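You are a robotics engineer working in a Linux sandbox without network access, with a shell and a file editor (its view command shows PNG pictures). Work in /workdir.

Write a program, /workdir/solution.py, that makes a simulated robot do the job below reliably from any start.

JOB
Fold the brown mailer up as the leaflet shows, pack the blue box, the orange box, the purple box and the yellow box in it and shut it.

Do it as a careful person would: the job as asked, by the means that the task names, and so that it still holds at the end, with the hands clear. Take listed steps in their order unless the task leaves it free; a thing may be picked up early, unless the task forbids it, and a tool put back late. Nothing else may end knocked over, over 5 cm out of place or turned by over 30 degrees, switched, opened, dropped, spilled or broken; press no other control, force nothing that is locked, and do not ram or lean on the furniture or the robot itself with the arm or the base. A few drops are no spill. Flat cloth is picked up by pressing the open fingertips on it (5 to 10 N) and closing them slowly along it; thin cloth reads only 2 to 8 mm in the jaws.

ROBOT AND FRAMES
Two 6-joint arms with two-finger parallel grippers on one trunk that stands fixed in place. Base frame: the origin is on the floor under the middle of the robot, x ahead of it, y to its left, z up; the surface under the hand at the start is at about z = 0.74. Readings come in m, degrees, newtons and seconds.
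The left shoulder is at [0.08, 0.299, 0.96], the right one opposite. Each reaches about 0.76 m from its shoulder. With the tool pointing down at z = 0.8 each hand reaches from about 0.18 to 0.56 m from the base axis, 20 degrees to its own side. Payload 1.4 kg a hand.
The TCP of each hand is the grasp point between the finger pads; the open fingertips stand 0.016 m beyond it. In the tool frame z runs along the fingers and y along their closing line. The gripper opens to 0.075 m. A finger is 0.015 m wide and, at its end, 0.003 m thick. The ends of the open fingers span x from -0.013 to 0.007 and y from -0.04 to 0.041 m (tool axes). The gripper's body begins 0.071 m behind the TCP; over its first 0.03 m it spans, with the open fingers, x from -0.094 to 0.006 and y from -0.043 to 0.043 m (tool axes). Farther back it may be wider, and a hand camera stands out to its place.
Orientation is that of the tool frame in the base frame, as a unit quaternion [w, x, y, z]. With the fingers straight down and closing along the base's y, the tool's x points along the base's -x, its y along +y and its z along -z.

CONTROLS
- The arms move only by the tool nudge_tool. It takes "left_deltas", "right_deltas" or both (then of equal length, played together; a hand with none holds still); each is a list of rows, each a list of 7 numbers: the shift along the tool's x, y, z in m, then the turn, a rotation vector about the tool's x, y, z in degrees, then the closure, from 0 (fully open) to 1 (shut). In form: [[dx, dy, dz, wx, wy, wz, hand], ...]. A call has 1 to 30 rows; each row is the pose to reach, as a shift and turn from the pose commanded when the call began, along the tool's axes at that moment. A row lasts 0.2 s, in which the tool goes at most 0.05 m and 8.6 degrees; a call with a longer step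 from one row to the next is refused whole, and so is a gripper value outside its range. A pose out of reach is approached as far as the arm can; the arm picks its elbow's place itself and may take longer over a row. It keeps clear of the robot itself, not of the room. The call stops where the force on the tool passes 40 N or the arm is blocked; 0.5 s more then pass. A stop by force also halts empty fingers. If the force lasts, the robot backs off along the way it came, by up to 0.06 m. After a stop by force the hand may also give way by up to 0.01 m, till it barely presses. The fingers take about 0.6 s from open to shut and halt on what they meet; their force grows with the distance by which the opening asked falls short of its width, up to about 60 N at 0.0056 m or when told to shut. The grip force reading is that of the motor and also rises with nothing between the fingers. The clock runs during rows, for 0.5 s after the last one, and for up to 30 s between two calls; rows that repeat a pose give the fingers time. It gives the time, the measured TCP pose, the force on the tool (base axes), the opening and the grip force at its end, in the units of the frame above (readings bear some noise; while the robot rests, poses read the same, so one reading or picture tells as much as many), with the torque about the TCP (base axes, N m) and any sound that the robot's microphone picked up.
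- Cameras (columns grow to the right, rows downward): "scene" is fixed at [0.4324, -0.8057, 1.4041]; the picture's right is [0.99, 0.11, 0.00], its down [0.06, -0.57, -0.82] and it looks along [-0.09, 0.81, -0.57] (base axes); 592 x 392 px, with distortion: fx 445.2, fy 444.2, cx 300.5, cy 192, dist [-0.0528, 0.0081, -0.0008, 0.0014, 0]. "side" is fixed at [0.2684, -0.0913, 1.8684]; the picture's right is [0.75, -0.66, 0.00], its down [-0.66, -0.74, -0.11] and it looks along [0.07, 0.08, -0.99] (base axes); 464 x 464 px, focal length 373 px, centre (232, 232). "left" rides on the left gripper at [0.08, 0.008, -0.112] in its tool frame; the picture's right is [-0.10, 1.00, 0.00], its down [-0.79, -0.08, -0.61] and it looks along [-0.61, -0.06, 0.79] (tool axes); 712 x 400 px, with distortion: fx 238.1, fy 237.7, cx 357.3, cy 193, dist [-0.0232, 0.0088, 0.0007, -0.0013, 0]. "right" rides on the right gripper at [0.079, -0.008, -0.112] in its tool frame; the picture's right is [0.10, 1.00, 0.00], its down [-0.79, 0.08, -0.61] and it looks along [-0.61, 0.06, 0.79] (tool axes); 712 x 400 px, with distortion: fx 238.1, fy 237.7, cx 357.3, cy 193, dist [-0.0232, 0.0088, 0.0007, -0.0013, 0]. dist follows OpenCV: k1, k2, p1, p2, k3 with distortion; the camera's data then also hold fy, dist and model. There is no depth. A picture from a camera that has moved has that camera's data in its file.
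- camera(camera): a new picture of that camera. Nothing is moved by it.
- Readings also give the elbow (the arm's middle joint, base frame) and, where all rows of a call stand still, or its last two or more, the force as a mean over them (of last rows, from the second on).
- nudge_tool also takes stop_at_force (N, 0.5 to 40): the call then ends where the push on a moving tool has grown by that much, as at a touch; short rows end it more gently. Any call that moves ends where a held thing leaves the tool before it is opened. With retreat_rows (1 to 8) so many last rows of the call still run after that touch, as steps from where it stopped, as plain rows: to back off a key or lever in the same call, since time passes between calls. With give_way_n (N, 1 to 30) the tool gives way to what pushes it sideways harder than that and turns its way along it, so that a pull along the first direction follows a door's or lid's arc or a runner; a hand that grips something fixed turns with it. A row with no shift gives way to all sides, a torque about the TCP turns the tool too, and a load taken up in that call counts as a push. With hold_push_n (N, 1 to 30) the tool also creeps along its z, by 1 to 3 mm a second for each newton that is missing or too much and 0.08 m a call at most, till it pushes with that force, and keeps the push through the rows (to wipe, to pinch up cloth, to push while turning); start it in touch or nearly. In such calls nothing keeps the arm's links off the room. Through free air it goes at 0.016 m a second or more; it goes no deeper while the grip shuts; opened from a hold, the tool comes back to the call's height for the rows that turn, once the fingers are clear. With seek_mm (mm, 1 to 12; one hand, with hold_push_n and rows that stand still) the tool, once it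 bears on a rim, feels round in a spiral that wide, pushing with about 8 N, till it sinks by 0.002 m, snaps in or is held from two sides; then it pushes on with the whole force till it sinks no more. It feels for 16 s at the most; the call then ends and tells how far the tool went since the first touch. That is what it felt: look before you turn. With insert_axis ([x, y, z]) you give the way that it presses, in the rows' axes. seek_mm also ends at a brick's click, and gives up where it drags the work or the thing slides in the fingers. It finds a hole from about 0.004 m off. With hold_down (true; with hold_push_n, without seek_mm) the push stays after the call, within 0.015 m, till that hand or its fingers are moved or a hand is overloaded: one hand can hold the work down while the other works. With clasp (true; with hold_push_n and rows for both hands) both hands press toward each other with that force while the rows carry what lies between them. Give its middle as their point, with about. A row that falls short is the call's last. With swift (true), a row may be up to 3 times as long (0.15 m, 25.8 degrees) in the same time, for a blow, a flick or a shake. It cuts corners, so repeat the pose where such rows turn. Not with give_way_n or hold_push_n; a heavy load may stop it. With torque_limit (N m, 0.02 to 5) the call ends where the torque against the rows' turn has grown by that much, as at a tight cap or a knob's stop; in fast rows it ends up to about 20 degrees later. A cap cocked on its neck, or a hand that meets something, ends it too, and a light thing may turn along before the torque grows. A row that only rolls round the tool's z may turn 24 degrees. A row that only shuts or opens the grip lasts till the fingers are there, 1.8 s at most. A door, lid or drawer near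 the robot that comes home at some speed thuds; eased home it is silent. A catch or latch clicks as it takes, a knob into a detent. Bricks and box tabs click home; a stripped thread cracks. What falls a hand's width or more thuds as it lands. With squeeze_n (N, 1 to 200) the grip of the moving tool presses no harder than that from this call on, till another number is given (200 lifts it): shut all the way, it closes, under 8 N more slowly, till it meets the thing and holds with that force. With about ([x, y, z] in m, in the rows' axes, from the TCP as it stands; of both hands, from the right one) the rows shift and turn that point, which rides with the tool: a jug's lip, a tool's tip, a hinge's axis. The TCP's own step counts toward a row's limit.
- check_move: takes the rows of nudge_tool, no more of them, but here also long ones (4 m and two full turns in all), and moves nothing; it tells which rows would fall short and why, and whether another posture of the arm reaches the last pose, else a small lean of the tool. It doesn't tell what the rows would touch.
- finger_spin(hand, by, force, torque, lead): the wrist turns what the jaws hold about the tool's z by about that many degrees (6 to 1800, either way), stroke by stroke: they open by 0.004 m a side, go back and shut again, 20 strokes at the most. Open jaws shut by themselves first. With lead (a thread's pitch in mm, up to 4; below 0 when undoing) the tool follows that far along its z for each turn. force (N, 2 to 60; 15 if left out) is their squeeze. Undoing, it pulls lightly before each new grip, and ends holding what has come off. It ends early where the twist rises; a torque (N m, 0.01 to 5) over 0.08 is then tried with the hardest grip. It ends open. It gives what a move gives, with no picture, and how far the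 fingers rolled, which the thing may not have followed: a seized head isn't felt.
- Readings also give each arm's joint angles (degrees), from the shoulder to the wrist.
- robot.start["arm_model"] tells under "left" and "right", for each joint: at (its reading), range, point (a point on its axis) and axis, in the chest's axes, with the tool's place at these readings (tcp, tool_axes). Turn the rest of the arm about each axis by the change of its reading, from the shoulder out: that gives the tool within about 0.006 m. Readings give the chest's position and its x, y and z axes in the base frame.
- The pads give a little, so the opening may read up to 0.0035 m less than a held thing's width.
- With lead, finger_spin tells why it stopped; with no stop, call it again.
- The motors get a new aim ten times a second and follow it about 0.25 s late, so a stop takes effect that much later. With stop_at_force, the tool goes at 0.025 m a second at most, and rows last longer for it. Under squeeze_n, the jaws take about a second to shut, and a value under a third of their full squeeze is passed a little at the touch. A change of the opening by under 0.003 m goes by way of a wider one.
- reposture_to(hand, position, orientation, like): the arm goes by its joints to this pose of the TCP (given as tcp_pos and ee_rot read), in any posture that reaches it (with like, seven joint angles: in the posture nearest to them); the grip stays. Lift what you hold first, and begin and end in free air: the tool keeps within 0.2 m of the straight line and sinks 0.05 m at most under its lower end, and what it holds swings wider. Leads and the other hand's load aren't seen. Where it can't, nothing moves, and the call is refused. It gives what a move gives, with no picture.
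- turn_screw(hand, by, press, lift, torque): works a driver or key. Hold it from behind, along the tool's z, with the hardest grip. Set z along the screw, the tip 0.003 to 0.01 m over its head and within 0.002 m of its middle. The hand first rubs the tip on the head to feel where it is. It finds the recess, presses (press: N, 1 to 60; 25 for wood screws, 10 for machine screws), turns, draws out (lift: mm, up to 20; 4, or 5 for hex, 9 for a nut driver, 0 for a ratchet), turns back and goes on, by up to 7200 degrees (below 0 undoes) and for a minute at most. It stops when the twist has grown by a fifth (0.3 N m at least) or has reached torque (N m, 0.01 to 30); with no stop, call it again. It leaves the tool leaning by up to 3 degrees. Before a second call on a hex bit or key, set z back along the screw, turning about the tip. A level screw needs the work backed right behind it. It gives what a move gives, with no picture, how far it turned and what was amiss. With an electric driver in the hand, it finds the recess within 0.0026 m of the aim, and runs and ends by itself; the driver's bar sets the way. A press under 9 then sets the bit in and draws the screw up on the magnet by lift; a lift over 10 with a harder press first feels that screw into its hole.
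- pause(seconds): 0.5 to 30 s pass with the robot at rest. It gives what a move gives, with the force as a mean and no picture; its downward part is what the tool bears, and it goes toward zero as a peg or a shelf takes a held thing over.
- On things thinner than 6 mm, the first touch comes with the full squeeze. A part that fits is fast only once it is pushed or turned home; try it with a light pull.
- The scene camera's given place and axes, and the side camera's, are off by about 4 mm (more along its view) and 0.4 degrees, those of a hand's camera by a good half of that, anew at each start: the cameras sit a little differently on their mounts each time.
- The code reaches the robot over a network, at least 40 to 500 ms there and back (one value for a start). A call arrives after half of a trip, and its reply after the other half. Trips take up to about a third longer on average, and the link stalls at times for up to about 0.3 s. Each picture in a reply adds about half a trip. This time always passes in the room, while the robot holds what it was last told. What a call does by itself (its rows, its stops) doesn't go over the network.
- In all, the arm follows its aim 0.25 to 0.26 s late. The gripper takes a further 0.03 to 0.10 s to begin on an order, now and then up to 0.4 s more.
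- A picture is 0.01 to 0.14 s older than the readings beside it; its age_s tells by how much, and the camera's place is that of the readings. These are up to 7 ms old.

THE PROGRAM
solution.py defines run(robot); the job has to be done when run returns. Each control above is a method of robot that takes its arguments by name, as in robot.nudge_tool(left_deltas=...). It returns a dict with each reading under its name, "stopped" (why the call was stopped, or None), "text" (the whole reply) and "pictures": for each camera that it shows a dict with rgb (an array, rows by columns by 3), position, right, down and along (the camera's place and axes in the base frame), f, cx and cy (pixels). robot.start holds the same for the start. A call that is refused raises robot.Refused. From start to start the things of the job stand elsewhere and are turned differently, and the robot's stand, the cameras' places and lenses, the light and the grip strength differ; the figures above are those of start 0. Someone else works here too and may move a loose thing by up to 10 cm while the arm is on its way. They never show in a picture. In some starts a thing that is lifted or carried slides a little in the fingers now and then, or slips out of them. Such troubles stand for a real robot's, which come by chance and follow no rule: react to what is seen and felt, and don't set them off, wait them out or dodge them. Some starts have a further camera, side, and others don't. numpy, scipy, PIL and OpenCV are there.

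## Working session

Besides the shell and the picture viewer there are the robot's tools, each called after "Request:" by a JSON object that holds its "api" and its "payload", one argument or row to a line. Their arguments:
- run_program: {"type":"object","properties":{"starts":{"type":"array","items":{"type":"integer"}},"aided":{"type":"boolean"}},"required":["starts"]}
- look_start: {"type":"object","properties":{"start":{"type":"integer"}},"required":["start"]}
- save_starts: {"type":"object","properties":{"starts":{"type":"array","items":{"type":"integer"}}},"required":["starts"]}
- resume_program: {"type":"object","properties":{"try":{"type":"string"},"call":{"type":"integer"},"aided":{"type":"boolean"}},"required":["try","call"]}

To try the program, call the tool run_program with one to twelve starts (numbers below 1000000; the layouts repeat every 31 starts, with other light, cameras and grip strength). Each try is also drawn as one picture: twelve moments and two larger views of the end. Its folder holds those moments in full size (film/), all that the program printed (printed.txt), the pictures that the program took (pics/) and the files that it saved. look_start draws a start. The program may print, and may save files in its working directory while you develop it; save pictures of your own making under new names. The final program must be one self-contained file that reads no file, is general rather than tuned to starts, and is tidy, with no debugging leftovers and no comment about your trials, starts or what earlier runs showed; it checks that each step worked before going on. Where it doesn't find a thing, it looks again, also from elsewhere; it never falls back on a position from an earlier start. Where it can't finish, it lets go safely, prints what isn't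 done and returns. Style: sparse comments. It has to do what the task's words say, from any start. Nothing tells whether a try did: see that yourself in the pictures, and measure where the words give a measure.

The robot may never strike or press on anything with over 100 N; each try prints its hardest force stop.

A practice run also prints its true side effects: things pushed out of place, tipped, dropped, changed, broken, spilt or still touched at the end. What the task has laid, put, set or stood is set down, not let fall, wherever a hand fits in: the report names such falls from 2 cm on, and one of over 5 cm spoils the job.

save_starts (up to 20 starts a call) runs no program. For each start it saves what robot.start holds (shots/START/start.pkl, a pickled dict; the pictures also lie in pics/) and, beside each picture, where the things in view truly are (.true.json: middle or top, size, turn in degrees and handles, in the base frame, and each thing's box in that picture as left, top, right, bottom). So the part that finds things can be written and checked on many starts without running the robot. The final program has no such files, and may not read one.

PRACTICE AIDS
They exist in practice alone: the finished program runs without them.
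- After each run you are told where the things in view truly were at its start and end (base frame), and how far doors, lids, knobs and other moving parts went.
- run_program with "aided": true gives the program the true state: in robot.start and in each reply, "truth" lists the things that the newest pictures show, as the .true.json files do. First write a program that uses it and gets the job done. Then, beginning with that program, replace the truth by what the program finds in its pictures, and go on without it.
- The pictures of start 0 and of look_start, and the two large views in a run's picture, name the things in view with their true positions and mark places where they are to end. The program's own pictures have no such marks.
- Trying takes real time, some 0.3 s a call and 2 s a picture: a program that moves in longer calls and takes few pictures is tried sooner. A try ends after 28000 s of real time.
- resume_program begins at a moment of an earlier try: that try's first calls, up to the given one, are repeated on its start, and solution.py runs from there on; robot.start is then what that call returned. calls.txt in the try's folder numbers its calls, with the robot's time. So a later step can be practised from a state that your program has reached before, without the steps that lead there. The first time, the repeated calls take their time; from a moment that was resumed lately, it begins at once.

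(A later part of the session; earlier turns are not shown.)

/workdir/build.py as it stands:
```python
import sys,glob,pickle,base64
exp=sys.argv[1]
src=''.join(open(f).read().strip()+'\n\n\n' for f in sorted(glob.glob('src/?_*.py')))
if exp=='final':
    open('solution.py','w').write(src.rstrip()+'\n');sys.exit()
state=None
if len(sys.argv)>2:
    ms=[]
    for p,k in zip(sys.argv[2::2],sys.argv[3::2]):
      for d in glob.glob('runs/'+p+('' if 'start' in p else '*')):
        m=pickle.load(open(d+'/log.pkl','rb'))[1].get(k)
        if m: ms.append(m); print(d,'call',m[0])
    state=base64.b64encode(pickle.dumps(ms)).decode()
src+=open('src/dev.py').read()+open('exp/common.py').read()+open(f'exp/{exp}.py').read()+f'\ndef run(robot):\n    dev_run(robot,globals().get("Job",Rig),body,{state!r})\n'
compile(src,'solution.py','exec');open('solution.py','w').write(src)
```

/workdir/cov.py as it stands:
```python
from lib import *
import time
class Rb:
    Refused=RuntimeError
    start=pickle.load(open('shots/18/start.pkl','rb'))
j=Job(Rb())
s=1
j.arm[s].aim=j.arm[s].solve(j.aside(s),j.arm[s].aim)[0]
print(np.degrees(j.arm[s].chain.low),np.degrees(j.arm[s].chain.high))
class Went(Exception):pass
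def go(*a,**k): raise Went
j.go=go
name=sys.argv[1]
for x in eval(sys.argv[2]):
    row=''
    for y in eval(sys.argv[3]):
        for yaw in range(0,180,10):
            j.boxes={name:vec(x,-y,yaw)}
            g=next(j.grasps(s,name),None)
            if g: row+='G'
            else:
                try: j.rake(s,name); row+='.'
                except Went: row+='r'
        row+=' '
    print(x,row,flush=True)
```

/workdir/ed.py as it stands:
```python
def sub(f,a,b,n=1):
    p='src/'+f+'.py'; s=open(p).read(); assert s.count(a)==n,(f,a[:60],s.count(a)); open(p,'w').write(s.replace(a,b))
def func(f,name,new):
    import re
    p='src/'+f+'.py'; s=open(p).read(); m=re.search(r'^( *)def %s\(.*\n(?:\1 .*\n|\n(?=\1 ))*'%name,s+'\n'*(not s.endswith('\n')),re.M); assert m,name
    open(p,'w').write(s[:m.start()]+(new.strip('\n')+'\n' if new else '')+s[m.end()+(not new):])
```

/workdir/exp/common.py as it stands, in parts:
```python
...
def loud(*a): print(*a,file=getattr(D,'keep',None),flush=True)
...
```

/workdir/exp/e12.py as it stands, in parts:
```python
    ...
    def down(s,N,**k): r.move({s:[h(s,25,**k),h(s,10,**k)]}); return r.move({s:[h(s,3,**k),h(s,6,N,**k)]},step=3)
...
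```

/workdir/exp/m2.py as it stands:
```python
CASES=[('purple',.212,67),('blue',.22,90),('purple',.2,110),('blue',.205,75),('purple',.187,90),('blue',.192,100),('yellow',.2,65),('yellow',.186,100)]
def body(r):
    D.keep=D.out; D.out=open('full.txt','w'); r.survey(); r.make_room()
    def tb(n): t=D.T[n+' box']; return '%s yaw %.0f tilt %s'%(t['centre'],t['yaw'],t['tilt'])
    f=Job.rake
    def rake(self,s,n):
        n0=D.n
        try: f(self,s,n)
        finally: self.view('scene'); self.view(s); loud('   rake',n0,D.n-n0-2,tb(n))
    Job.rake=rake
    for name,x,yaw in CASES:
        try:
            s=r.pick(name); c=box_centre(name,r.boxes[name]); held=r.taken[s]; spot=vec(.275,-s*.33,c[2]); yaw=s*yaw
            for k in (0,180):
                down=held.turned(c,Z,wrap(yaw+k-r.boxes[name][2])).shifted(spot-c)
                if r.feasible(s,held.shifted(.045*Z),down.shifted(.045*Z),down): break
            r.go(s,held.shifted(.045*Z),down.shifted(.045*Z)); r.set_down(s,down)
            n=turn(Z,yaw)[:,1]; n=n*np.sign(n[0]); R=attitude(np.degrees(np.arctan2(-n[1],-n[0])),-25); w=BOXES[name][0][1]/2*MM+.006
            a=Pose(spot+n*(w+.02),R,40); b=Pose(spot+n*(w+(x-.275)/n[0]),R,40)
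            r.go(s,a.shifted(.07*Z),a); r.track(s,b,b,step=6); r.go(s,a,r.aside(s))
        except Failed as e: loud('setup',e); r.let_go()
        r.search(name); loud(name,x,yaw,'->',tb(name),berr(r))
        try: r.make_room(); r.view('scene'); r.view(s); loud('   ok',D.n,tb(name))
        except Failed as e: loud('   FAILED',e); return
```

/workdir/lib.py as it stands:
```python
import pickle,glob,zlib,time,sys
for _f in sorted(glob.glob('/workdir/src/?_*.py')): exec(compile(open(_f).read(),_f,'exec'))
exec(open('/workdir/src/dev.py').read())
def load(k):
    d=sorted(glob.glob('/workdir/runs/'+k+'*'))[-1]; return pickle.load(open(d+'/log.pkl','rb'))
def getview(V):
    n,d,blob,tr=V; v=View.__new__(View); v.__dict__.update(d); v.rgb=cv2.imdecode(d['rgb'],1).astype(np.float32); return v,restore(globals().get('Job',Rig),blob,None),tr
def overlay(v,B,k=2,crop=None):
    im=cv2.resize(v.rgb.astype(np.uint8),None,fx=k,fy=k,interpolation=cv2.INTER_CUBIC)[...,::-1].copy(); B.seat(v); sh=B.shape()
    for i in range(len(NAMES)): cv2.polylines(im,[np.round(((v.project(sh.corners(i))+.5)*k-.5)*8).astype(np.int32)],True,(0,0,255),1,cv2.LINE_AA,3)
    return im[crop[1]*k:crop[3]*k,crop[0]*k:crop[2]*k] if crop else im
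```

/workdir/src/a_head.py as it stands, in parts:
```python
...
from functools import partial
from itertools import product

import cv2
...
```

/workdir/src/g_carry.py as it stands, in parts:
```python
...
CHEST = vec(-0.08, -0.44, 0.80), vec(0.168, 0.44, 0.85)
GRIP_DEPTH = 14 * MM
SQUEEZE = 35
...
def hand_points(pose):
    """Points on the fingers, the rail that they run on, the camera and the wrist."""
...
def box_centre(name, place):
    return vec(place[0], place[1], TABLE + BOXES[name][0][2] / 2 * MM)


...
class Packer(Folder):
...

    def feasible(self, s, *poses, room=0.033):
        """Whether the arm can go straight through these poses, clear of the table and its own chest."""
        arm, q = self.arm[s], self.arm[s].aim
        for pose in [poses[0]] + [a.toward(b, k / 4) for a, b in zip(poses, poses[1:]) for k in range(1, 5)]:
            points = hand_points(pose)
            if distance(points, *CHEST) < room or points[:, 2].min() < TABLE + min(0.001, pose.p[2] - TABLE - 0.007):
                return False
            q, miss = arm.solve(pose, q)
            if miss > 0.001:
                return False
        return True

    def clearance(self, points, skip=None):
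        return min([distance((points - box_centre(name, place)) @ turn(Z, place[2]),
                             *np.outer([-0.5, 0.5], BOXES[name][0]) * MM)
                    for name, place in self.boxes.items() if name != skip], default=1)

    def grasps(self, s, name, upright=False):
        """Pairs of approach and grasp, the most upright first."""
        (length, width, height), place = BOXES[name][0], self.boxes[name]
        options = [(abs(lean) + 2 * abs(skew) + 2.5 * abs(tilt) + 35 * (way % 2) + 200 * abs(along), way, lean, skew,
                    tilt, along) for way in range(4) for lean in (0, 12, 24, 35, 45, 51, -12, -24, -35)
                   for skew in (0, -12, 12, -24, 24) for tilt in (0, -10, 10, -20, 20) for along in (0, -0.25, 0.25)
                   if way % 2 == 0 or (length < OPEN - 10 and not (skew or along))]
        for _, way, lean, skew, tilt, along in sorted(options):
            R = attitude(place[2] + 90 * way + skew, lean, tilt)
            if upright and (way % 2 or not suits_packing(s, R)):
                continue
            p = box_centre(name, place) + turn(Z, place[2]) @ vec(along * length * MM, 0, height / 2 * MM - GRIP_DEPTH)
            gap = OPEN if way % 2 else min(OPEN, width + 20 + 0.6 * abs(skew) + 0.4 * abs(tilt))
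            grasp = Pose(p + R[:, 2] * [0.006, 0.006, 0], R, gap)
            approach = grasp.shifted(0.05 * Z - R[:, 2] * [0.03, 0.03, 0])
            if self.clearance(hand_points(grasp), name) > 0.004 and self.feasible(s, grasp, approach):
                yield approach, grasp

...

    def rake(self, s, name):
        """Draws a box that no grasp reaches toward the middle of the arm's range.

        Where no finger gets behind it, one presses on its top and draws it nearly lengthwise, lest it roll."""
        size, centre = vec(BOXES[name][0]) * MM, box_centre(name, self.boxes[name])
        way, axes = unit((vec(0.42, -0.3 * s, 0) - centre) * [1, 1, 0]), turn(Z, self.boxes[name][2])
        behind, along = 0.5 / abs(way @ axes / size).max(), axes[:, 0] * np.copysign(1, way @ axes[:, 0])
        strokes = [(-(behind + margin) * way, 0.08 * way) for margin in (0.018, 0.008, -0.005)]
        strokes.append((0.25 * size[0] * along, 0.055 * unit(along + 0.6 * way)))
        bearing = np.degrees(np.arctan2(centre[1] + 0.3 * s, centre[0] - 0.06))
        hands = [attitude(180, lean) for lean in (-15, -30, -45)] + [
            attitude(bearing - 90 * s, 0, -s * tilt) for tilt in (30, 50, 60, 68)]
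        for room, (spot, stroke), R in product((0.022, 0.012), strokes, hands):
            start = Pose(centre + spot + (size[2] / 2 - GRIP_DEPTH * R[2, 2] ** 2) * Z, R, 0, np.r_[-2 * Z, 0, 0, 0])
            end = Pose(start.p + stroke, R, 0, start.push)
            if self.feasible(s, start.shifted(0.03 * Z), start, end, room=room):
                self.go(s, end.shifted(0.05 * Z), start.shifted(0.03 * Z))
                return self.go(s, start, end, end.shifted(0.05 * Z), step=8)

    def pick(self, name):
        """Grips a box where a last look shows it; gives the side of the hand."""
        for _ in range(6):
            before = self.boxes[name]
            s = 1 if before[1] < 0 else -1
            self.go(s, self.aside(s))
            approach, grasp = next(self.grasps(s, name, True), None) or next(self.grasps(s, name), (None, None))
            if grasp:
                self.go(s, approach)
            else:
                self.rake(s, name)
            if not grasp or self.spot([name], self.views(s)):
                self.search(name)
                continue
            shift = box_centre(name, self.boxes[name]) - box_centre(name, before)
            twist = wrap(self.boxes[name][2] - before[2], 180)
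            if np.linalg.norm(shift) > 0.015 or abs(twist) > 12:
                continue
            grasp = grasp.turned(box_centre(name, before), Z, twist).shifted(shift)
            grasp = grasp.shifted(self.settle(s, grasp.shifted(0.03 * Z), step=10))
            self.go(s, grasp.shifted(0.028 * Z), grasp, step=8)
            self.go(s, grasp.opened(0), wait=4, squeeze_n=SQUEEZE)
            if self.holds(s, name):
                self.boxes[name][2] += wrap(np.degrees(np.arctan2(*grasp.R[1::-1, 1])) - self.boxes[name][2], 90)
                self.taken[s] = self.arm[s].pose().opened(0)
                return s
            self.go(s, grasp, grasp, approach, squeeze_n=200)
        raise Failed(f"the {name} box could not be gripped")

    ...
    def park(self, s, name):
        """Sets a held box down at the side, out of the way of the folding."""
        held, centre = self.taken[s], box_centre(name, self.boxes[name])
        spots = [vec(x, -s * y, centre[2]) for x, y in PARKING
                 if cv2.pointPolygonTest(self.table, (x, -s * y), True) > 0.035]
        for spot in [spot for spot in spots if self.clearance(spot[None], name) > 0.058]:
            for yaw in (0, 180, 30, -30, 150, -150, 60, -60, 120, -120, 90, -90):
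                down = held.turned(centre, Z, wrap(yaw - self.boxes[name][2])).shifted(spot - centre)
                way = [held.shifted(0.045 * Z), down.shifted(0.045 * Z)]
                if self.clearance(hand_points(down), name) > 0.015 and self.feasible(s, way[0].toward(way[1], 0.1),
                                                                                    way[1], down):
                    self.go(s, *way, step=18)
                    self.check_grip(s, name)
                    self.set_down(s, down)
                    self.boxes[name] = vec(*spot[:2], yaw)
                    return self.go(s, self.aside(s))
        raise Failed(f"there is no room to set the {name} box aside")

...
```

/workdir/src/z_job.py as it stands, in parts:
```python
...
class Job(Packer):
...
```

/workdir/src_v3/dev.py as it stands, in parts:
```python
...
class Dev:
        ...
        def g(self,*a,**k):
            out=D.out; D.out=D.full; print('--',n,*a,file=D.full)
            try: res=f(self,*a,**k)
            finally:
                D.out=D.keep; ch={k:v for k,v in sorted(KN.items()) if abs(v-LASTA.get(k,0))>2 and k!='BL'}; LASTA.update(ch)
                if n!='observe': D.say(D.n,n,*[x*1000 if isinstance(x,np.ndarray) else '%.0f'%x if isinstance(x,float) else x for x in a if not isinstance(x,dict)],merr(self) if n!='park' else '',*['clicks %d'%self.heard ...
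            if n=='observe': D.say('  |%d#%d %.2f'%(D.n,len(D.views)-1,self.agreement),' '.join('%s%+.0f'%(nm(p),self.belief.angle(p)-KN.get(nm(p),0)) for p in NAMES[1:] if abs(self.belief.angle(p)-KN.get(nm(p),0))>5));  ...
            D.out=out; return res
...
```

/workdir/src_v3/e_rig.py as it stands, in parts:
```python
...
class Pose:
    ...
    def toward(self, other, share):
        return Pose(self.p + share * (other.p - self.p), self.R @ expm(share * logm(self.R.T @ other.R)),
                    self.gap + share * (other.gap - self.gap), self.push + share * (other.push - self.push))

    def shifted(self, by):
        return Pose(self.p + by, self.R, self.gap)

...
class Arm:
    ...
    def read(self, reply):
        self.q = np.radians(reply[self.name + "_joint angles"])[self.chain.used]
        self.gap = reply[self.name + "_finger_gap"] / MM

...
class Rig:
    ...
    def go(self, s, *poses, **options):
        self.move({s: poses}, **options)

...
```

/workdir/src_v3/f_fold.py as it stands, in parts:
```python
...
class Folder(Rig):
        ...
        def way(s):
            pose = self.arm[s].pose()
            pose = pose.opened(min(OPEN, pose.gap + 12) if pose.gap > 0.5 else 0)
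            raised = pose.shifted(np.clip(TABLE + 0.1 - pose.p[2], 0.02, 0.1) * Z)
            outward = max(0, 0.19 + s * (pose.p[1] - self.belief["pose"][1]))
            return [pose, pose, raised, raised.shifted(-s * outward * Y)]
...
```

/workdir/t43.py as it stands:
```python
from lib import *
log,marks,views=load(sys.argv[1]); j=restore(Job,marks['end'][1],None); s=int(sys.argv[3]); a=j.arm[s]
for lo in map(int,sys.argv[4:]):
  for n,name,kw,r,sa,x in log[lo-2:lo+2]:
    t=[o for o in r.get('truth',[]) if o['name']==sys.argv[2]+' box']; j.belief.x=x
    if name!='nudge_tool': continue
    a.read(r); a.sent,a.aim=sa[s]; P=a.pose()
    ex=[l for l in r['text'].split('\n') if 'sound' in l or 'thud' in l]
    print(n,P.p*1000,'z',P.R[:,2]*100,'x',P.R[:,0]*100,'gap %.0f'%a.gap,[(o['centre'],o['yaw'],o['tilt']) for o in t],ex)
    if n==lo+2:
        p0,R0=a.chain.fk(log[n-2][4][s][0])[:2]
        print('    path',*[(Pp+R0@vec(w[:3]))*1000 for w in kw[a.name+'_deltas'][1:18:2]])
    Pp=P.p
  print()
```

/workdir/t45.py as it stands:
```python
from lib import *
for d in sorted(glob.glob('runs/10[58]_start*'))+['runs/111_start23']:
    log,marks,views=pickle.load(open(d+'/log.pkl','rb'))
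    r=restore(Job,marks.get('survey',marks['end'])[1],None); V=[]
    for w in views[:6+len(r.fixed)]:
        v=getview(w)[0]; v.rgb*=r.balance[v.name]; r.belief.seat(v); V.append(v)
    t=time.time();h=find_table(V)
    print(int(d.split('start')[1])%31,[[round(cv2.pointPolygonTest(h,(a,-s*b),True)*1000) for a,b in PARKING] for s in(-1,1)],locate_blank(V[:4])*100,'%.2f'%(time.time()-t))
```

```bash
cd /workdir && cat > t41.py <<'E'
from ed import *
import re
old=open('src_v3/g_carry.py').read()
func('g_carry','rake',old[old.index('    def rake('):old.index('    def pick(')])
sub('a_head','from itertools import product\n','')
sub('g_carry','*poses, room=0.033):','*poses, room=ROOMS[0]):')
sub('g_carry','GRIP_DEPTH = 14','ROOMS = 0.033, 0.022, 0.015, 0.009    # to the chest: the usual one, then those for a box close to it\nGRIP_DEPTH = 14')
sub('g_carry','def grasps(self, s, name, upright=False):','def grasps(self, s, name, room, upright=False):')
sub('g_carry','self.feasible(s, grasp, approach):','self.feasible(s, grasp, approach, room=room):')
sub('g_carry','''            approach, grasp = next(self.grasps(s, name, True), None) or next(self.grasps(s, name), (None, None))
''','''            others = (pair for room in ROOMS for pair in self.grasps(s, name, room))
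            approach, grasp = next(self.grasps(s, name, ROOMS[0], True), None) or next(others, (None, None))
''')
E
python3 t41.py; python3 - <<'E'
s=open('/workdir/cov.py').read()
s=s.replace("g=next(j.grasps(s,name),None)","g=next((i+1 for i,room in enumerate(ROOMS) for _ in j.grasps(s,name,room)),None)").replace("row+='G'","row+=' G234'[g]")
open('/workdir/cov.py','w').write(s)
E
for b in purple blue yellow; do echo $b; python3 cov.py $b "[.175,.185,.192,.2,.21,.22]" "[.31]" | tail -n +2; done; diff src_v3/g_carry.py src/g_carry.py; sed -i "s/^CASES=.*/CASES=[('purple',.212,67),('blue',.22,90),('purple',.2,110),('blue',.21,75),('yellow',.2,65),('blue',.208,95),('purple',.194,80),('blue',.2,115)]/" exp/m2.py; python3 build.py m2
```

```text
purple
0.175 22223....4....3222 
0.185 GGG223.43334.322GG 
0.192 GGGG22332223322GGG 
0.2 GGGGG2222G2222GGGG 
0.21 GGGGGG22GGG22GGGGG 
0.22 GGGGGGGGGGGGGGGGGG 
blue
0.175 222234.......43222 
0.185 GGGG234.....432GGG 
0.192 GGGGG23.....32GGGG 
0.2 GGGGGG24...42GGGGG 
0.21 GGGGGGG23432GGGGGG 
0.22 GGGGGGGG232GGGGGGG 
yellow
0.175 222234...3...43222 
0.185 GGG2234432344322GG 
0.192 GGGG22332223322GGG 
0.2 GGGGG2222G2222GGGG 
0.21 GGGGGGGGGGGGGGGGGG 
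0.22 GGGGGGGGGGGGGGGGGG 
5a6
> ROOMS = 0.033, 0.022, 0.015, 0.009    # to the chest: the usual one, then those for a box close to it
44c45
<         self.boxes, self.taken = {}, {}
---
>         self.boxes, self.taken, self.table = {}, {}, None
46c47
<     def feasible(self, s, *poses):
---
>     def feasible(self, s, *poses, room=ROOMS[0]):
51c52
<             if distance(points, *CHEST) < 0.033 or points[:, 2].min() < TABLE + min(0.001, pose.p[2] - TABLE - 0.007):
---
>             if distance(points, *CHEST) < room or points[:, 2].min() < TABLE + min(0.001, pose.p[2] - TABLE - 0.007):
63c64
<     def grasps(self, s, name, upright=False):
---
>     def grasps(self, s, name, room, upright=False):
78c79
<             if self.clearance(hand_points(grasp), name) > 0.004 and self.feasible(s, grasp, approach):
---
>             if self.clearance(hand_points(grasp), name) > 0.004 and self.feasible(s, grasp, approach, room=room):
148c149,150
<             approach, grasp = next(self.grasps(s, name, True), None) or next(self.grasps(s, name), (None, None))
---
>             others = (pair for room in ROOMS for pair in self.grasps(s, name, room))
>             approach, grasp = next(self.grasps(s, name, ROOMS[0], True), None) or next(others, (None, None))
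179c181,182
<         spots = [vec(x, -s * y, centre[2]) for x, y in PARKING]
---
>         spots = [vec(x, -s * y, centre[2]) for x, y in PARKING
>                  if cv2.pointPolygonTest(self.table, (x, -s * y), True) > 0.035]
```

```bash
cd /workdir && cat > t41.py <<'E'
from ed import *
sub('g_carry','''        held, centre = self.taken[s], box_centre(name, self.boxes[name])
''','''        held, centre = self.taken[s], box_centre(name, self.boxes[name])
        lifted = held.shifted(0.045 * Z + max(0, CHEST[1][0] + 0.08 - centre[0]) * X)
''')
sub('g_carry','''                way = [held.shifted(0.045 * Z), down.shifted(0.045 * Z)]
                if self.clearance(hand_points(down), name) > 0.015 and self.feasible(s, way[0].toward(way[1], 0.1),
                                                                                    way[1], down):
                    self.go(s, *way, step=18)
''','''                over = down.shifted(0.045 * Z)
                if (self.clearance(hand_points(down), name) > 0.015
                        and self.feasible(s, lifted.toward(over, 0.1), over, down)):
                    self.go(s, lifted, over, step=18)
''')
E
python3 t41.py; python3 - <<'E'
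s=open('/workdir/exp/m2.py').read()
s=s.replace("    for name,x,yaw in CASES:","    g=Job.let_go\n    def lg(self): loud('   let_go',D.n,sys.exc_info()[1]); g(self)\n    Job.let_go=lg\n    for name,x,yaw in CASES:")
open('/workdir/exp/m2.py','w').write(s)
E
python3 build.py m2
```

```text
(no output)
```

Request:
{"api": "run_program", "payload": {
  "starts": [5,28],
  "aided": true
}}

```text
start 5: the program ran to its end; ended at 472 s after 300 calls; force stops 0; side effects: sm capsule on the floor; sm capsule was dropped, not set down; yellow box was let fall 69 cm into its place; picture: runs/113_start5/film.png
truly, at the start (base frame, m): brown mailer middle [0.328, 0.032, 0.741], turned -102.0 degrees; blue box middle [0.43, 0.297, 0.757], turned -4.0 degrees; brown mailer inside top [0.332, 0.031, 0.743], turned -102.0 degrees; orange box middle [0.603, 0.184, 0.754], turned -43.0 degrees; purple box middle [0.421, -0.238, 0.754], turned 96.0 degrees; yellow box middle [0.333, -0.266, 0.751], turned -62.0 degrees; brown mailer left front ear middle [0.274, 0.171, 0.741], turned to -0.0 degrees (shut 90.0, open 0.0); brown mailer left outer wall middle [0.356, 0.16, 0.741], turned to -0.0 degrees (shut 90.0, open 0.0); brown mailer left wall top middle [0.363, 0.19, 0.741], turned to 0.0 degrees (shut 90.0, open 0.0); brown mailer front wall middle [0.246, 0.05, 0.741], turned to 0.0 degrees (shut 90.0, open 0.0); brown mailer right outer wall middle [0.3, -0.096, 0.741], turned to -0.0 degrees (shut 90.0, open 0.0); brown mailer right wall top middle [0.293, -0.126, 0.741], turned to 0.0 degrees (shut 90.0, open 0.0); brown mailer left inner wall middle [0.37, 0.219, 0.741], turned to 0.0 degrees (shut 90.0, open 0.0); brown mailer right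 inner wall middle [0.287, -0.156, 0.741], turned to 0.0 degrees (shut 90.0, open 0.0); brown mailer right back ear middle [0.382, -0.108, 0.741], turned to 0.0 degrees (shut 90.0, open 0.0); brown mailer left back ear middle [0.436, 0.136, 0.741], turned to 0.0 degrees (shut 90.0, open 0.0)
truly, at the end (base frame, m): brown mailer middle [0.328, 0.032, 0.741], turned -102.0 degrees; blue box middle [0.371, 0.445, 0.757], turned 0.0 degrees; brown mailer inside top [0.332, 0.031, 0.743], turned -102.0 degrees; orange box middle [0.491, 0.444, 0.754], turned 1.0 degrees; purple box middle [0.492, -0.45, 0.754], turned 179.0 degrees; brown mailer left inner wall middle [0.37, 0.219, 0.741], turned to 0.0 degrees (shut 90.0, open 0.0); brown mailer left wall top middle [0.363, 0.19, 0.741], turned to 0.0 degrees (shut 90.0, open 0.0); brown mailer left front ear middle [0.274, 0.171, 0.741], turned to -0.0 degrees (shut 90.0, open 0.0); brown mailer right inner wall middle [0.287, -0.156, 0.741], turned to 0.0 degrees (shut 90.0, open 0.0); brown mailer left outer wall middle [0.356, 0.16, 0.741], turned to -0.0 degrees (shut 90.0, open 0.0); brown mailer right wall top middle [0.293, -0.126, 0.741], turned to 0.0 degrees (shut 90.0, open 0.0); brown mailer right outer wall middle [0.3, -0.096, 0.741], turned to -0.0 degrees (shut 90.0, open 0.0); brown mailer right back ear middle [0.382, -0.108, 0.741], turned to 0.0 degrees (shut 90.0, open 0.0); brown mailer left back ear middle [0.436, 0.136, 0.741], turned to 0.0 degrees (shut 90.0, open 0.0); brown mailer right front ear middle [0.221, -0.072, 0.741], turned to -0.0 degrees (shut 90.0, open 0.0); brown mailer front wall middle [0.246, 0.05, 0.741], turned to 0.0 degrees (shut 90.0, open 0.0)
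truly, parts that move: brown mailer left front ear turns from 90 (shut) to 0 (open) degrees: -0 at the start, -0 to -0 on the way, -0 at the end; brown mailer left outer wall turns from 90 (shut) to 0 (open) degrees: -0 at the start, -0 to -0 on the way, -0 at the end; brown mailer left wall top turns from 90 (shut) to 0 (open) degrees: 0 at the start, 0 to 0 on the way, 0 at the end; brown mailer front wall turns from 90 (shut) to 0 (open) degrees: 0 at the start, 0 to 0 on the way, 0 at the end; brown mailer right outer wall turns from 90 (shut) to 0 (open) degrees: -0 at the start, -0 to -0 on the way, -0 at the end; brown mailer right wall top turns from 90 (shut) to 0 (open) degrees: 0 at the start, 0 to 0 on the way, 0 at the end; brown mailer left inner wall turns from 90 (shut) to 0 (open) degrees: 0 at the start, 0 to 0 on the way, 0 at the end; brown mailer right inner wall turns from 90 (shut) to 0 (open) degrees: 0 at the start, 0 to 0 on the way, 0 at the end

start 28: the program ran to its end; ended at 884 s after 593 calls; force stops 0; side effects: none; picture: runs/113_start28/film.png
truly, at the start (base frame, m): brown mailer middle [0.378, -0.059, 0.741], turned 149.0 degrees; blue box middle [0.323, 0.246, 0.757], turned -15.0 degrees; brown mailer inside top [0.376, -0.062, 0.743], turned 149.0 degrees; orange box middle [0.459, 0.124, 0.754], turned 152.0 degrees; purple box middle [0.545, -0.36, 0.754], turned 120.0 degrees; yellow box middle [0.244, -0.381, 0.751], turned -63.0 degrees; brown mailer right wall top middle [0.239, 0.025, 0.741], turned to 0.0 degrees (shut 90.0, open 0.0); brown mailer right outer wall middle [0.265, 0.009, 0.741], turned to -0.0 degrees (shut 90.0, open 0.0); brown mailer lid middle [0.292, -0.201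, 0.741], turned to -0.0 degrees (shut 90.0, open 0.0); brown mailer right front ear middle [0.313, 0.077, 0.741], turned to -0.0 degrees (shut 90.0, open 0.0); brown mailer right inner wall middle [0.213, 0.04, 0.741], turned to 0.0 degrees (shut 90.0, open 0.0); brown mailer tuck flap middle [0.252, -0.269, 0.741], turned to -0.0 degrees (shut 90.0, open 0.0); brown mailer left lid wing middle [0.388, -0.26, 0.741], turned to 0.0 degrees (shut 90.0, open 0.0); brown mailer back wall middle [0.335, -0.131, 0.741], turned to -0.0 degrees (shut 90.0, open 0.0); brown mailer right back ear middle [0.228, -0.065, 0.741], turned to 0.0 degrees (shut 90.0, open 0.0); brown mailer left back ear middle [0.442, -0.194, 0.741], turned to 0.0 degrees (shut 90.0, open 0.0)
truly, at the end (base frame, m): brown mailer middle [0.378, -0.058, 0.742], turned 149.0 degrees; blue box middle [0.204, 0.339, 0.757], turned -95.0 degrees; brown mailer inside top [0.376, -0.062, 0.743], turned 149.0 degrees; orange box middle [0.486, 0.45, 0.754], turned -180.0 degrees; purple box middle [0.487, -0.448, 0.754], turned 179.0 degrees; yellow box middle [0.364, -0.445, 0.751], turned 179.0 degrees; brown mailer tuck flap middle [0.252, -0.269, 0.742], turned to -0.1 degrees (shut 90.0, open 0.0); brown mailer left lid wing middle [0.388, -0.26, 0.742], turned to 0.0 degrees (shut 90.0, open 0.0); brown mailer lid middle [0.293, -0.201, 0.742], turned to 0.0 degrees (shut 90.0, open 0.0); brown mailer left back ear middle [0.443, -0.193, 0.742], turned to 0.0 degrees (shut 90.0, open 0.0); brown mailer back wall middle [0.335, -0.131, 0.742], turned to 0.0 degrees (shut 90.0, open 0.0); brown mailer right lid wing middle [0.196, -0.145, 0.742], turned to -0.0 degrees (shut 90.0, open 0.0); brown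 mailer left outer wall middle [0.491, -0.125, 0.742], turned to 0.0 degrees (shut 90.0, open 0.0); brown mailer left wall top middle [0.517, -0.141, 0.742], turned to -0.0 degrees (shut 90.0, open 0.0); brown mailer right front ear middle [0.313, 0.077, 0.742], turned to -0.0 degrees (shut 90.0, open 0.0); brown mailer left inner wall middle [0.543, -0.157, 0.742], turned to -0.0 degrees (shut 90.0, open 0.0)
truly, parts that move: brown mailer right wall top turns from 90 (shut) to 0 (open) degrees: 0 at the start, 0 to 0 on the way, 0 at the end; brown mailer right outer wall turns from 90 (shut) to 0 (open) degrees: -0 at the start, -0 to -0 on the way, 0 at the end; brown mailer lid turns from 90 (shut) to 0 (open) degrees: -0 at the start, -0 to -0 on the way, 0 at the end; brown mailer right front ear turns from 90 (shut) to 0 (open) degrees: -0 at the start, -0 to -0 on the way, -0 at the end; brown mailer right inner wall turns from 90 (shut) to 0 (open) degrees: 0 at the start, 0 to 0 on the way, 0 at the end; brown mailer tuck flap turns from 90 (shut) to 0 (open) degrees: -0 at the start, -0.2 to -0 on the way, -0.1 at the end; brown mailer left lid wing turns from 90 (shut) to 0 (open) degrees: 0 at the start, 0 to 0 on the way, 0 at the end; brown mailer back wall turns from 90 (shut) to 0 (open) degrees: -0 at the start, -0 to -0 on the way, 0 at the end
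```

```bash
cd /workdir && tail -n 40 runs/113_start*/dev.txt
```

```text
==> runs/113_start28/dev.txt <==
   ok 249 [0.386, 0.444, 0.757] yaw 120 tilt 0
yellow 0.2 65 -> [0.194, -0.297, 0.753] yaw -114 tilt 3 o(-1 0 0) p(-2 -2 1) b(-21 6 0) y(2 -2 7)
   ok 287 [0.364, -0.445, 0.751] yaw 179 tilt 0
blue 0.208 -95 -> [0.204, 0.339, 0.757] yaw -95 tilt 0 o(-1 0 0) p(-2 -2 1) b(1 1 3) y(1 -5 1)
   rake 315 0 [0.204, 0.339, 0.757] yaw -95 tilt 0
   rake 324 0 [0.204, 0.339, 0.757] yaw -95 tilt 0
   rake 333 0 [0.204, 0.339, 0.757] yaw -95 tilt 0
   rake 342 0 [0.204, 0.339, 0.757] yaw -95 tilt 0
   rake 351 0 [0.204, 0.339, 0.757] yaw -95 tilt 0
   rake 360 0 [0.204, 0.339, 0.757] yaw -95 tilt 0
   let_go 368 the blue box could not be gripped
   rake 371 0 [0.204, 0.339, 0.757] yaw -95 tilt 0
   rake 380 0 [0.204, 0.339, 0.757] yaw -95 tilt 0
   rake 389 0 [0.204, 0.339, 0.757] yaw -95 tilt 0
   rake 398 0 [0.204, 0.339, 0.757] yaw -95 tilt 0
   rake 407 0 [0.204, 0.339, 0.757] yaw -95 tilt 0
   rake 416 0 [0.204, 0.339, 0.757] yaw -95 tilt 0
   let_go 424 the blue box could not be gripped
   rake 427 0 [0.204, 0.339, 0.757] yaw -95 tilt 0
   rake 436 0 [0.204, 0.339, 0.757] yaw -95 tilt 0
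   rake 445 0 [0.204, 0.339, 0.757] yaw -95 tilt 0
   rake 454 0 [0.204, 0.339, 0.757] yaw -95 tilt 0
   rake 463 0 [0.204, 0.339, 0.757] yaw -95 tilt 0
   rake 472 0 [0.204, 0.339, 0.757] yaw -95 tilt 0
   let_go 480 the blue box could not be gripped
   rake 483 0 [0.204, 0.339, 0.757] yaw -95 tilt 0
   rake 492 0 [0.204, 0.339, 0.757] yaw -95 tilt 0
   rake 501 0 [0.204, 0.339, 0.757] yaw -95 tilt 0
   rake 510 0 [0.204, 0.339, 0.757] yaw -95 tilt 0
   rake 519 0 [0.204, 0.339, 0.757] yaw -95 tilt 0
   rake 528 0 [0.204, 0.339, 0.757] yaw -95 tilt 0
   let_go 536 the blue box could not be gripped
   rake 539 0 [0.204, 0.339, 0.757] yaw -95 tilt 0
   rake 548 0 [0.204, 0.339, 0.757] yaw -95 tilt 0
   rake 557 0 [0.204, 0.339, 0.757] yaw -95 tilt 0
   rake 566 0 [0.204, 0.339, 0.757] yaw -95 tilt 0
   rake 575 0 [0.204, 0.339, 0.757] yaw -95 tilt 0
   rake 584 0 [0.204, 0.339, 0.757] yaw -95 tilt 0
   let_go 592 the blue box could not be gripped
   FAILED the blue box could not be set aside

==> runs/113_start5/dev.txt <==
purple 0.212 67 -> [0.213, -0.302, 0.754] yaw 66 tilt 0 o(-6 6 -1) p(-1 -1 3) b(-7 4 0) y(-7 -2 1)
   ok 130 [0.486, -0.452, 0.754] yaw 179 tilt 0
blue 0.22 -90 -> [0.223, 0.332, 0.757] yaw -90 tilt 0 o(-6 6 -1) p(-1 2 1) b(-3 2 -0) y(-7 -2 1)
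   ok 168 [0.37, 0.444, 0.757] yaw 1 tilt 0
purple 0.2 110 -> [0.205, -0.357, 0.754] yaw -71 tilt 0 o(-6 6 -1) p(-4 -2 -4) b(-5 6 -1) y(-7 -2 1)
   ok 218 [0.492, -0.45, 0.754] yaw 179 tilt 0
blue 0.21 -75 -> [0.213, 0.314, 0.757] yaw -75 tilt 0 o(-6 6 -1) p(-7 0 1) b(-4 3 -5) y(-7 -2 1)
   ok 266 [0.371, 0.445, 0.757] yaw 0 tilt 0
EXC Failed('the yellow box is nowhere to be seen') [('body', 2042), ('search', 1411)]
== mark end 300 real 641
```

```bash
cd /workdir && head -12 runs/113_start28/dev.txt; python3 t43.py 113_start5 yellow 1 268 272 276 280 | cut -c1-170;  python3 t43.py 113_start28 blue -1 236 240 244| cut -c1-170
```

```text
purple 0.212 67 -> [0.208, -0.301, 0.756] yaw 67 tilt 3 o(-1 0 0) p(2 -0 7) b(1 4 0) y(-2 1 1)
   ok 130 [0.479, -0.451, 0.754] yaw 179 tilt 0
blue 0.22 -90 -> [0.217, 0.329, 0.757] yaw -90 tilt 0 o(-1 0 0) p(6 1 1) b(1 1 -0) y(-2 1 1)
   ok 168 [0.364, 0.442, 0.757] yaw 1 tilt 0
purple 0.2 110 -> [0.195, -0.355, 0.754] yaw -70 tilt 0 o(-1 0 0) p(5 -2 -23) b(1 8 -1) y(-2 1 1)
   ok 210 [0.487, -0.448, 0.754] yaw 179 tilt 0
blue 0.21 -75 -> [0.206, 0.313, 0.757] yaw -75 tilt 0 o(-1 0 0) p(-2 -2 1) b(-0 3 -0) y(-2 1 1)
   ok 249 [0.386, 0.444, 0.757] yaw 120 tilt 0
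yellow 0.2 65 -> [0.194, -0.297, 0.753] yaw -114 tilt 3 o(-1 0 0) p(-2 -2 1) b(-21 6 0) y(2 -2 7)
   ok 287 [0.364, -0.445, 0.751] yaw 179 tilt 0
blue 0.208 -95 -> [0.204, 0.339, 0.757] yaw -95 tilt 0 o(-1 0 0) p(-2 -2 1) b(1 1 3) y(1 -5 1)
   rake 315 0 [0.204, 0.339, 0.757] yaw -95 tilt 0
267 [ 371.3 -337.4  871.3] z [   0.    -0.1 -100. ] x [-100.    -0.2   -0. ] gap 74 [([0.372, -0.448, 0.751], 179.0, 0)] []
268 [ 364.5 -450.2  799.2] z [  -0.3   -0.9 -100. ] x [-100.     0.     0.3] gap 42 [([0.372, -0.448, 0.751], 179.0, 0)] []

271 [ 367.4 -450.7  779.5] z [  -0.1   -1.  -100. ] x [-100.     0.4    0.1] gap 42 [([0.372, -0.448, 0.751], 179.0, 0)] []
272 [ 368.9 -447.   748.6] z [   0.    -1.3 -100. ] x [-100.     0.2   -0. ] gap 42 [([0.372, -0.448, 0.751], 179.0, 0)] []
273 [ 367.  -447.6  745. ] z [  -0.5   -1.1 -100. ] x [-100.     0.5    0.5] gap 21 [([0.372, -0.447, 0.751], 179.0, 0)] []
274 [ 271.9 -329.5  789.1] z [   0.6   -0.6 -100. ] x [-42.7 -90.4   0.3] gap 21 [([0.274, -0.33, 0.794], -115.0, 0)] []
    path [ 371.5 -448.2  798.7] [ 351.4 -426.7  794.4] [ 334.3 -405.4  793.9] [ 317.2 -384.   793.4] [ 300.1 -362.6  793. ] [ 282.9 -341.   792.6]

275 [ 271.  -327.7  757.5] z [   0.7   -1.1 -100. ] x [-41.4 -91.    0.7] gap 21 [([0.273, -0.329, 0.762], -115.0, 1)] []
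276 [ 270.8 -331.9  746.5] z [   0.3   -0.9 -100. ] x [-42.3 -90.6   0.6] gap 21 [([0.274, -0.332, 0.751], -115.0, 0)] []
277 [ 270.7 -332.3  741.8] z [  -0.1   -1.1 -100. ] x [-42.3 -90.6   1. ] gap 35 [([0.274, -0.333, 0.751], -115.0, 0)] []
278 [ 272.9 -334.3  817.7] z [   0.2   -1.1 -100. ] x [-42.8 -90.4   0.9] gap 35 [([0.274, -0.333, 0.751], -115.0, 0)] []
    path [ 279.2 -332.   767.2] [ 278.9 -332.   786.2] [ 278.7 -332.   805.2] [ 278.3 -332.   824.2]

279 [ 308.  -345.5  752.8] z [-38.1  17.6 -90.8] x [-82.1  38.7  41.9] gap 40 [([0.274, -0.333, 0.751], -115.0, 0)] []
280 [ 212.9 -301.6  751.6] z [-38.4  18.1 -90.5] x [-81.9  38.6  42.5] gap 40 [([0.174, -0.3, 0.652], -57.0, 142)] []
281 [ 220.5 -303.   751.7] z [-37.1  17.5 -91.2] x [-82.6  38.6  41. ] gap 40 [([0.151, -0.285, 0.011], 33.0, 0)] ['heard: thud']
282 [ 369.3 -337.2  867.9] z [  -0.9   -0.  -100. ] x [-100.    -0.     0.9] gap 75 [([0.151, -0.285, 0.011], 33.0, 0)] []
    path [ 262.5 -329.8  752.4] [ 308.2 -351.4  752.9] [ 324.7 -344.   796.4] [ 344.8 -341.5  836.4] [ 369.  -339.6  878.5]

235 [224.3 285.2 810.9] z [-57.5  27.3 -77.1] x [-35.8  76.3  53.8] gap 75 [([0.206, 0.313, 0.757], -75.0, 0)] []
238 [210.3 287.4 791.8] z [-58.9  26.3 -76.4] x [-37.2  75.1  54.5] gap 75 [([0.206, 0.313, 0.757], -75.0, 0)] []
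    path [216.  285.4 794.9]

239 [215.6 287.6 760. ] z [-58.5  25.2 -77.1] x [-38.2  75.2  53.6] gap 75 [([0.206, 0.313, 0.757], -75.0, 0)] []
240 [215.3 288.8 764.4] z [-59.6  26.2 -75.9] x [-37.3  74.7  55. ] gap 37 [([0.193, 0.318, 0.759], -55.0, 7)] []
241 [349.9 452.  805.7] z [ 39.8 -50.9 -76.3] x [ -1.4 -83.5  54.9] gap 34 [([0.358, 0.417, 0.8], 101.0, 14)] []
242 [361.6 470.1 806.1] z [ 53.5 -36.4 -76.2] x [ 23.5 -80.2  54.8] gap 34 [([0.379, 0.439, 0.801], 119.0, 13)] []
    path [355.7 463.3 805.2]

243 [361.3 470.2 774.4] z [ 53.6 -36.6 -76.1] x [ 23.8 -79.9  55.2] gap 34 [([0.379, 0.439, 0.77], 119.0, 13)] []
244 [364.2 473.4 767.2] z [ 53.9 -36.6 -75.9] x [ 24.  -79.7  55.5] gap 34 [([0.382, 0.442, 0.762], 119.0, 14)] []
245 [363.6 474.5 767.8] z [ 54.1 -36.4 -75.9] x [ 24.3 -79.6  55.5] gap 48 [([0.386, 0.444, 0.757], 120.0, 0)] []
246 [365.1 472.4 837.9] z [ 53.6 -37.  -75.9] x [ 24.3 -79.3  55.9] gap 48 [([0.386, 0.444, 0.757], 120.0, 0)] []
    path [363.8 474.9 792.8] [363.6 474.6 811.7] [363.5 474.4 830.6] [363.3 474.1 849.4]
```

```bash
cd /workdir && sed -i 's/range(0,180,10)/range(0,180,45)/' cov.py; (timeout 500 python3 cov.py purple "[.7,.74,.78,.81]" "[.0,.12,.27,.43,.52]" > v/c1.txt &) ; timeout 500 python3 cov.py blue "[.22,.3,.5,.62]" "[.0,.12,.52,.6]"; sed -i "s#sorted(glob.glob('runs/10\[58\]_start\*'))+\['runs/111_start23'\]#['runs/113_start5','runs/113_start28']#; s#locate_blank(V\[:4\])\*100#h[:,0].T*1000#" t45.py; python3 t45.py; sleep 100; cat v/c1.txt
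```

```text
[-148.  -88.    2.  -88.    2. -118.] [173. 118. 175.  88. 178. 118.]
0.22 GG3G GG3G GGGG GGGG 
0.3 GGGG GGGG GGGG GGGG 
0.5 GGGG GGGG GGGG GGGG 
0.62 GGGG GGGG GGGG GGGG 
5 [[126, 126, 56, 66, 76], [130, 130, 60, 70, 80]] [[ 696.  200.  200.  204.  696.]
 [ 576.  576. -388. -580. -580.]] 0.06
28 [[126, 126, 56, 66, 76], [130, 130, 60, 70, 80]] [[ 696.  156.  100.  100.  156.  696.]
 [ 576.  576.  500.  456. -580. -580.]] 0.06
```

```bash
cd /workdir && sleep 200; cat v/c1.txt
```

```text
[-148.  -88.    2.  -88.    2. -118.] [173. 118. 175.  88. 178. 118.]
0.7 GGrr GGGG GGGG GGGG GGGG 
```

```bash
cd /workdir && pkill -f cov.py; cat > t41.py <<'E'
from ed import *
sub('g_carry','''            others = (pair for room in ROOMS for pair in self.grasps(s, name, room))
''','''            rooms = ROOMS if before[0] < CLEAR_OF_CHEST else ROOMS[:1]
            others = (pair for room in rooms for pair in self.grasps(s, name, room))
''')
sub('g_carry','CHEST[1][0] + 0.08 - centre[0]','CLEAR_OF_CHEST - centre[0]')
sub('g_carry','ROOMS = 0.033','CLEAR_OF_CHEST = CHEST[1][0] + 0.08\nROOMS = 0.033')
E
python3 t41.py; grep -n CLEAR_OF src/g_carry.py
```

```text
6:CLEAR_OF_CHEST = CHEST[1][0] + 0.08
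150:            rooms = ROOMS if before[0] < CLEAR_OF_CHEST else ROOMS[:1]
183:        lifted = held.shifted(0.045 * Z + max(0, CLEAR_OF_CHEST - centre[0]) * X)
```

```bash
cd /workdir && grep -c CLEAR_OF src/g_carry.py; sed 's/g=next(.*/g=None/' cov.py > cv2_.py && timeout 300 python3 cv2_.py purple "[.7,.74,.78,.81]" "[.0,.12,.27,.43,.52]"
```

```text
3
[-148.  -88.    2.  -88.    2. -118.] [173. 118. 175.  88. 178. 118.]
0.7 rrrr rrrr rrrr rrrr rrrr 
0.74 r.rr rrrr rrrr rrrr rrrr 
0.78 .... ..rr rrrr rrrr .... 
0.81 .... .... .... .... .... 
```

```bash
cd /workdir && python3 build.py final && awk 'length>120' solution.py | wc -l && python3 -c "import ast;ast.parse(open('solution.py').read())" && diff final_v2.py solution.py; ls -d runs/*start11[89] runs/*start12[02456789] runs/*start130 2>/dev/null
```

```text
0
547a548,563
> def table_grid(near, far, side, cell):
>     x, y = np.meshgrid(np.arange(near, far, cell), np.arange(-side, side, cell))
>     return np.stack([x, y, np.full_like(x, TABLE)], -1)
> 
> 
> def find_table(views):
>     """The outline of the table top, as far as the pictures show it."""
>     ground = table_grid(0.1, 0.7, 0.58, 0.004)
>     green = np.any([view.shows(ground) & (verdict(warmth(view.colours(view.project(ground)))) < 0)
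>                     for view in views], 0)
>     green = cv2.morphologyEx(np.uint8(green), cv2.MORPH_OPEN, np.ones((7, 7))) > 0
>     if not green.any():
>         raise Failed("the table is not to be seen")
>     return cv2.convexHull(np.float32(ground[green][:, :2]))
> 
> 
551,553c567,568
<     x, y = np.meshgrid(np.arange(-0.15, 1.0, cell), np.arange(-0.7, 0.7, cell))
<     ground = np.stack([x, y, np.full_like(x, TABLE)], -1)
<     evidence = np.zeros(x.shape, np.float32)
---
>     ground = table_grid(-0.15, 1.0, 0.7, cell)
>     evidence = np.zeros(ground.shape[:2], np.float32)
567c582
<             best = (score, vec(x[j + 52, i + 52], y[j + 52, i + 52], np.radians(wrap(yaw))))
---
>             best = (score, vec(*ground[j + 52, i + 52, :2], np.radians(wrap(yaw))))
573,575c588,589
<     x, y = np.meshgrid(np.arange(0.52, 0.85, 0.004), np.arange(-0.4, 0.4, 0.004))
<     ground = np.stack([x, y, np.full_like(x, TABLE)], -1)
<     votes = np.zeros(x.shape)
---
>     ground = table_grid(0.52, 0.85, 0.4, 0.004)
>     votes = np.zeros(ground.shape[:2])
1280a1295,1296
> CLEAR_OF_CHEST = CHEST[1][0] + 0.08
> ROOMS = 0.033, 0.022, 0.015, 0.009    # to the chest: the usual one, then those for a box close to it
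1319c1335
<         self.boxes, self.taken = {}, {}
---
>         self.boxes, self.taken, self.table = {}, {}, None
1321c1337
<     def feasible(self, s, *poses):
---
>     def feasible(self, s, *poses, room=ROOMS[0]):
1326c1342
<             if distance(points, *CHEST) < 0.033 or points[:, 2].min() < TABLE + min(0.001, pose.p[2] - TABLE - 0.007):
---
>             if distance(points, *CHEST) < room or points[:, 2].min() < TABLE + min(0.001, pose.p[2] - TABLE - 0.007):
1338c1354
<     def grasps(self, s, name, upright=False):
---
>     def grasps(self, s, name, room, upright=False):
1353c1369
<             if self.clearance(hand_points(grasp), name) > 0.004 and self.feasible(s, grasp, approach):
---
>             if self.clearance(hand_points(grasp), name) > 0.004 and self.feasible(s, grasp, approach, room=room):
1423c1439,1441
<             approach, grasp = next(self.grasps(s, name, True), None) or next(self.grasps(s, name), (None, None))
---
>             rooms = ROOMS if before[0] < CLEAR_OF_CHEST else ROOMS[:1]
>             others = (pair for room in rooms for pair in self.grasps(s, name, room))
>             approach, grasp = next(self.grasps(s, name, ROOMS[0], True), None) or next(others, (None, None))
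1454c1472,1474
<         spots = [vec(x, -s * y, centre[2]) for x, y in PARKING]
---
>         lifted = held.shifted(0.045 * Z + max(0, CLEAR_OF_CHEST - centre[0]) * X)
>         spots = [vec(x, -s * y, centre[2]) for x, y in PARKING
>                  if cv2.pointPolygonTest(self.table, (x, -s * y), True) > 0.035]
1458,1461c1478,1481
<                 way = [held.shifted(0.045 * Z), down.shifted(0.045 * Z)]
<                 if self.clearance(hand_points(down), name) > 0.015 and self.feasible(s, way[0].toward(way[1], 0.1),
<                                                                                     way[1], down):
<                     self.go(s, *way, step=18)
---
>                 over = down.shifted(0.045 * Z)
>                 if (self.clearance(hand_points(down), name) > 0.015
>                         and self.feasible(s, lifted.toward(over, 0.1), over, down)):
>                     self.go(s, lifted, over, step=18)
1594a1615
>         self.table = find_table(wide)
```

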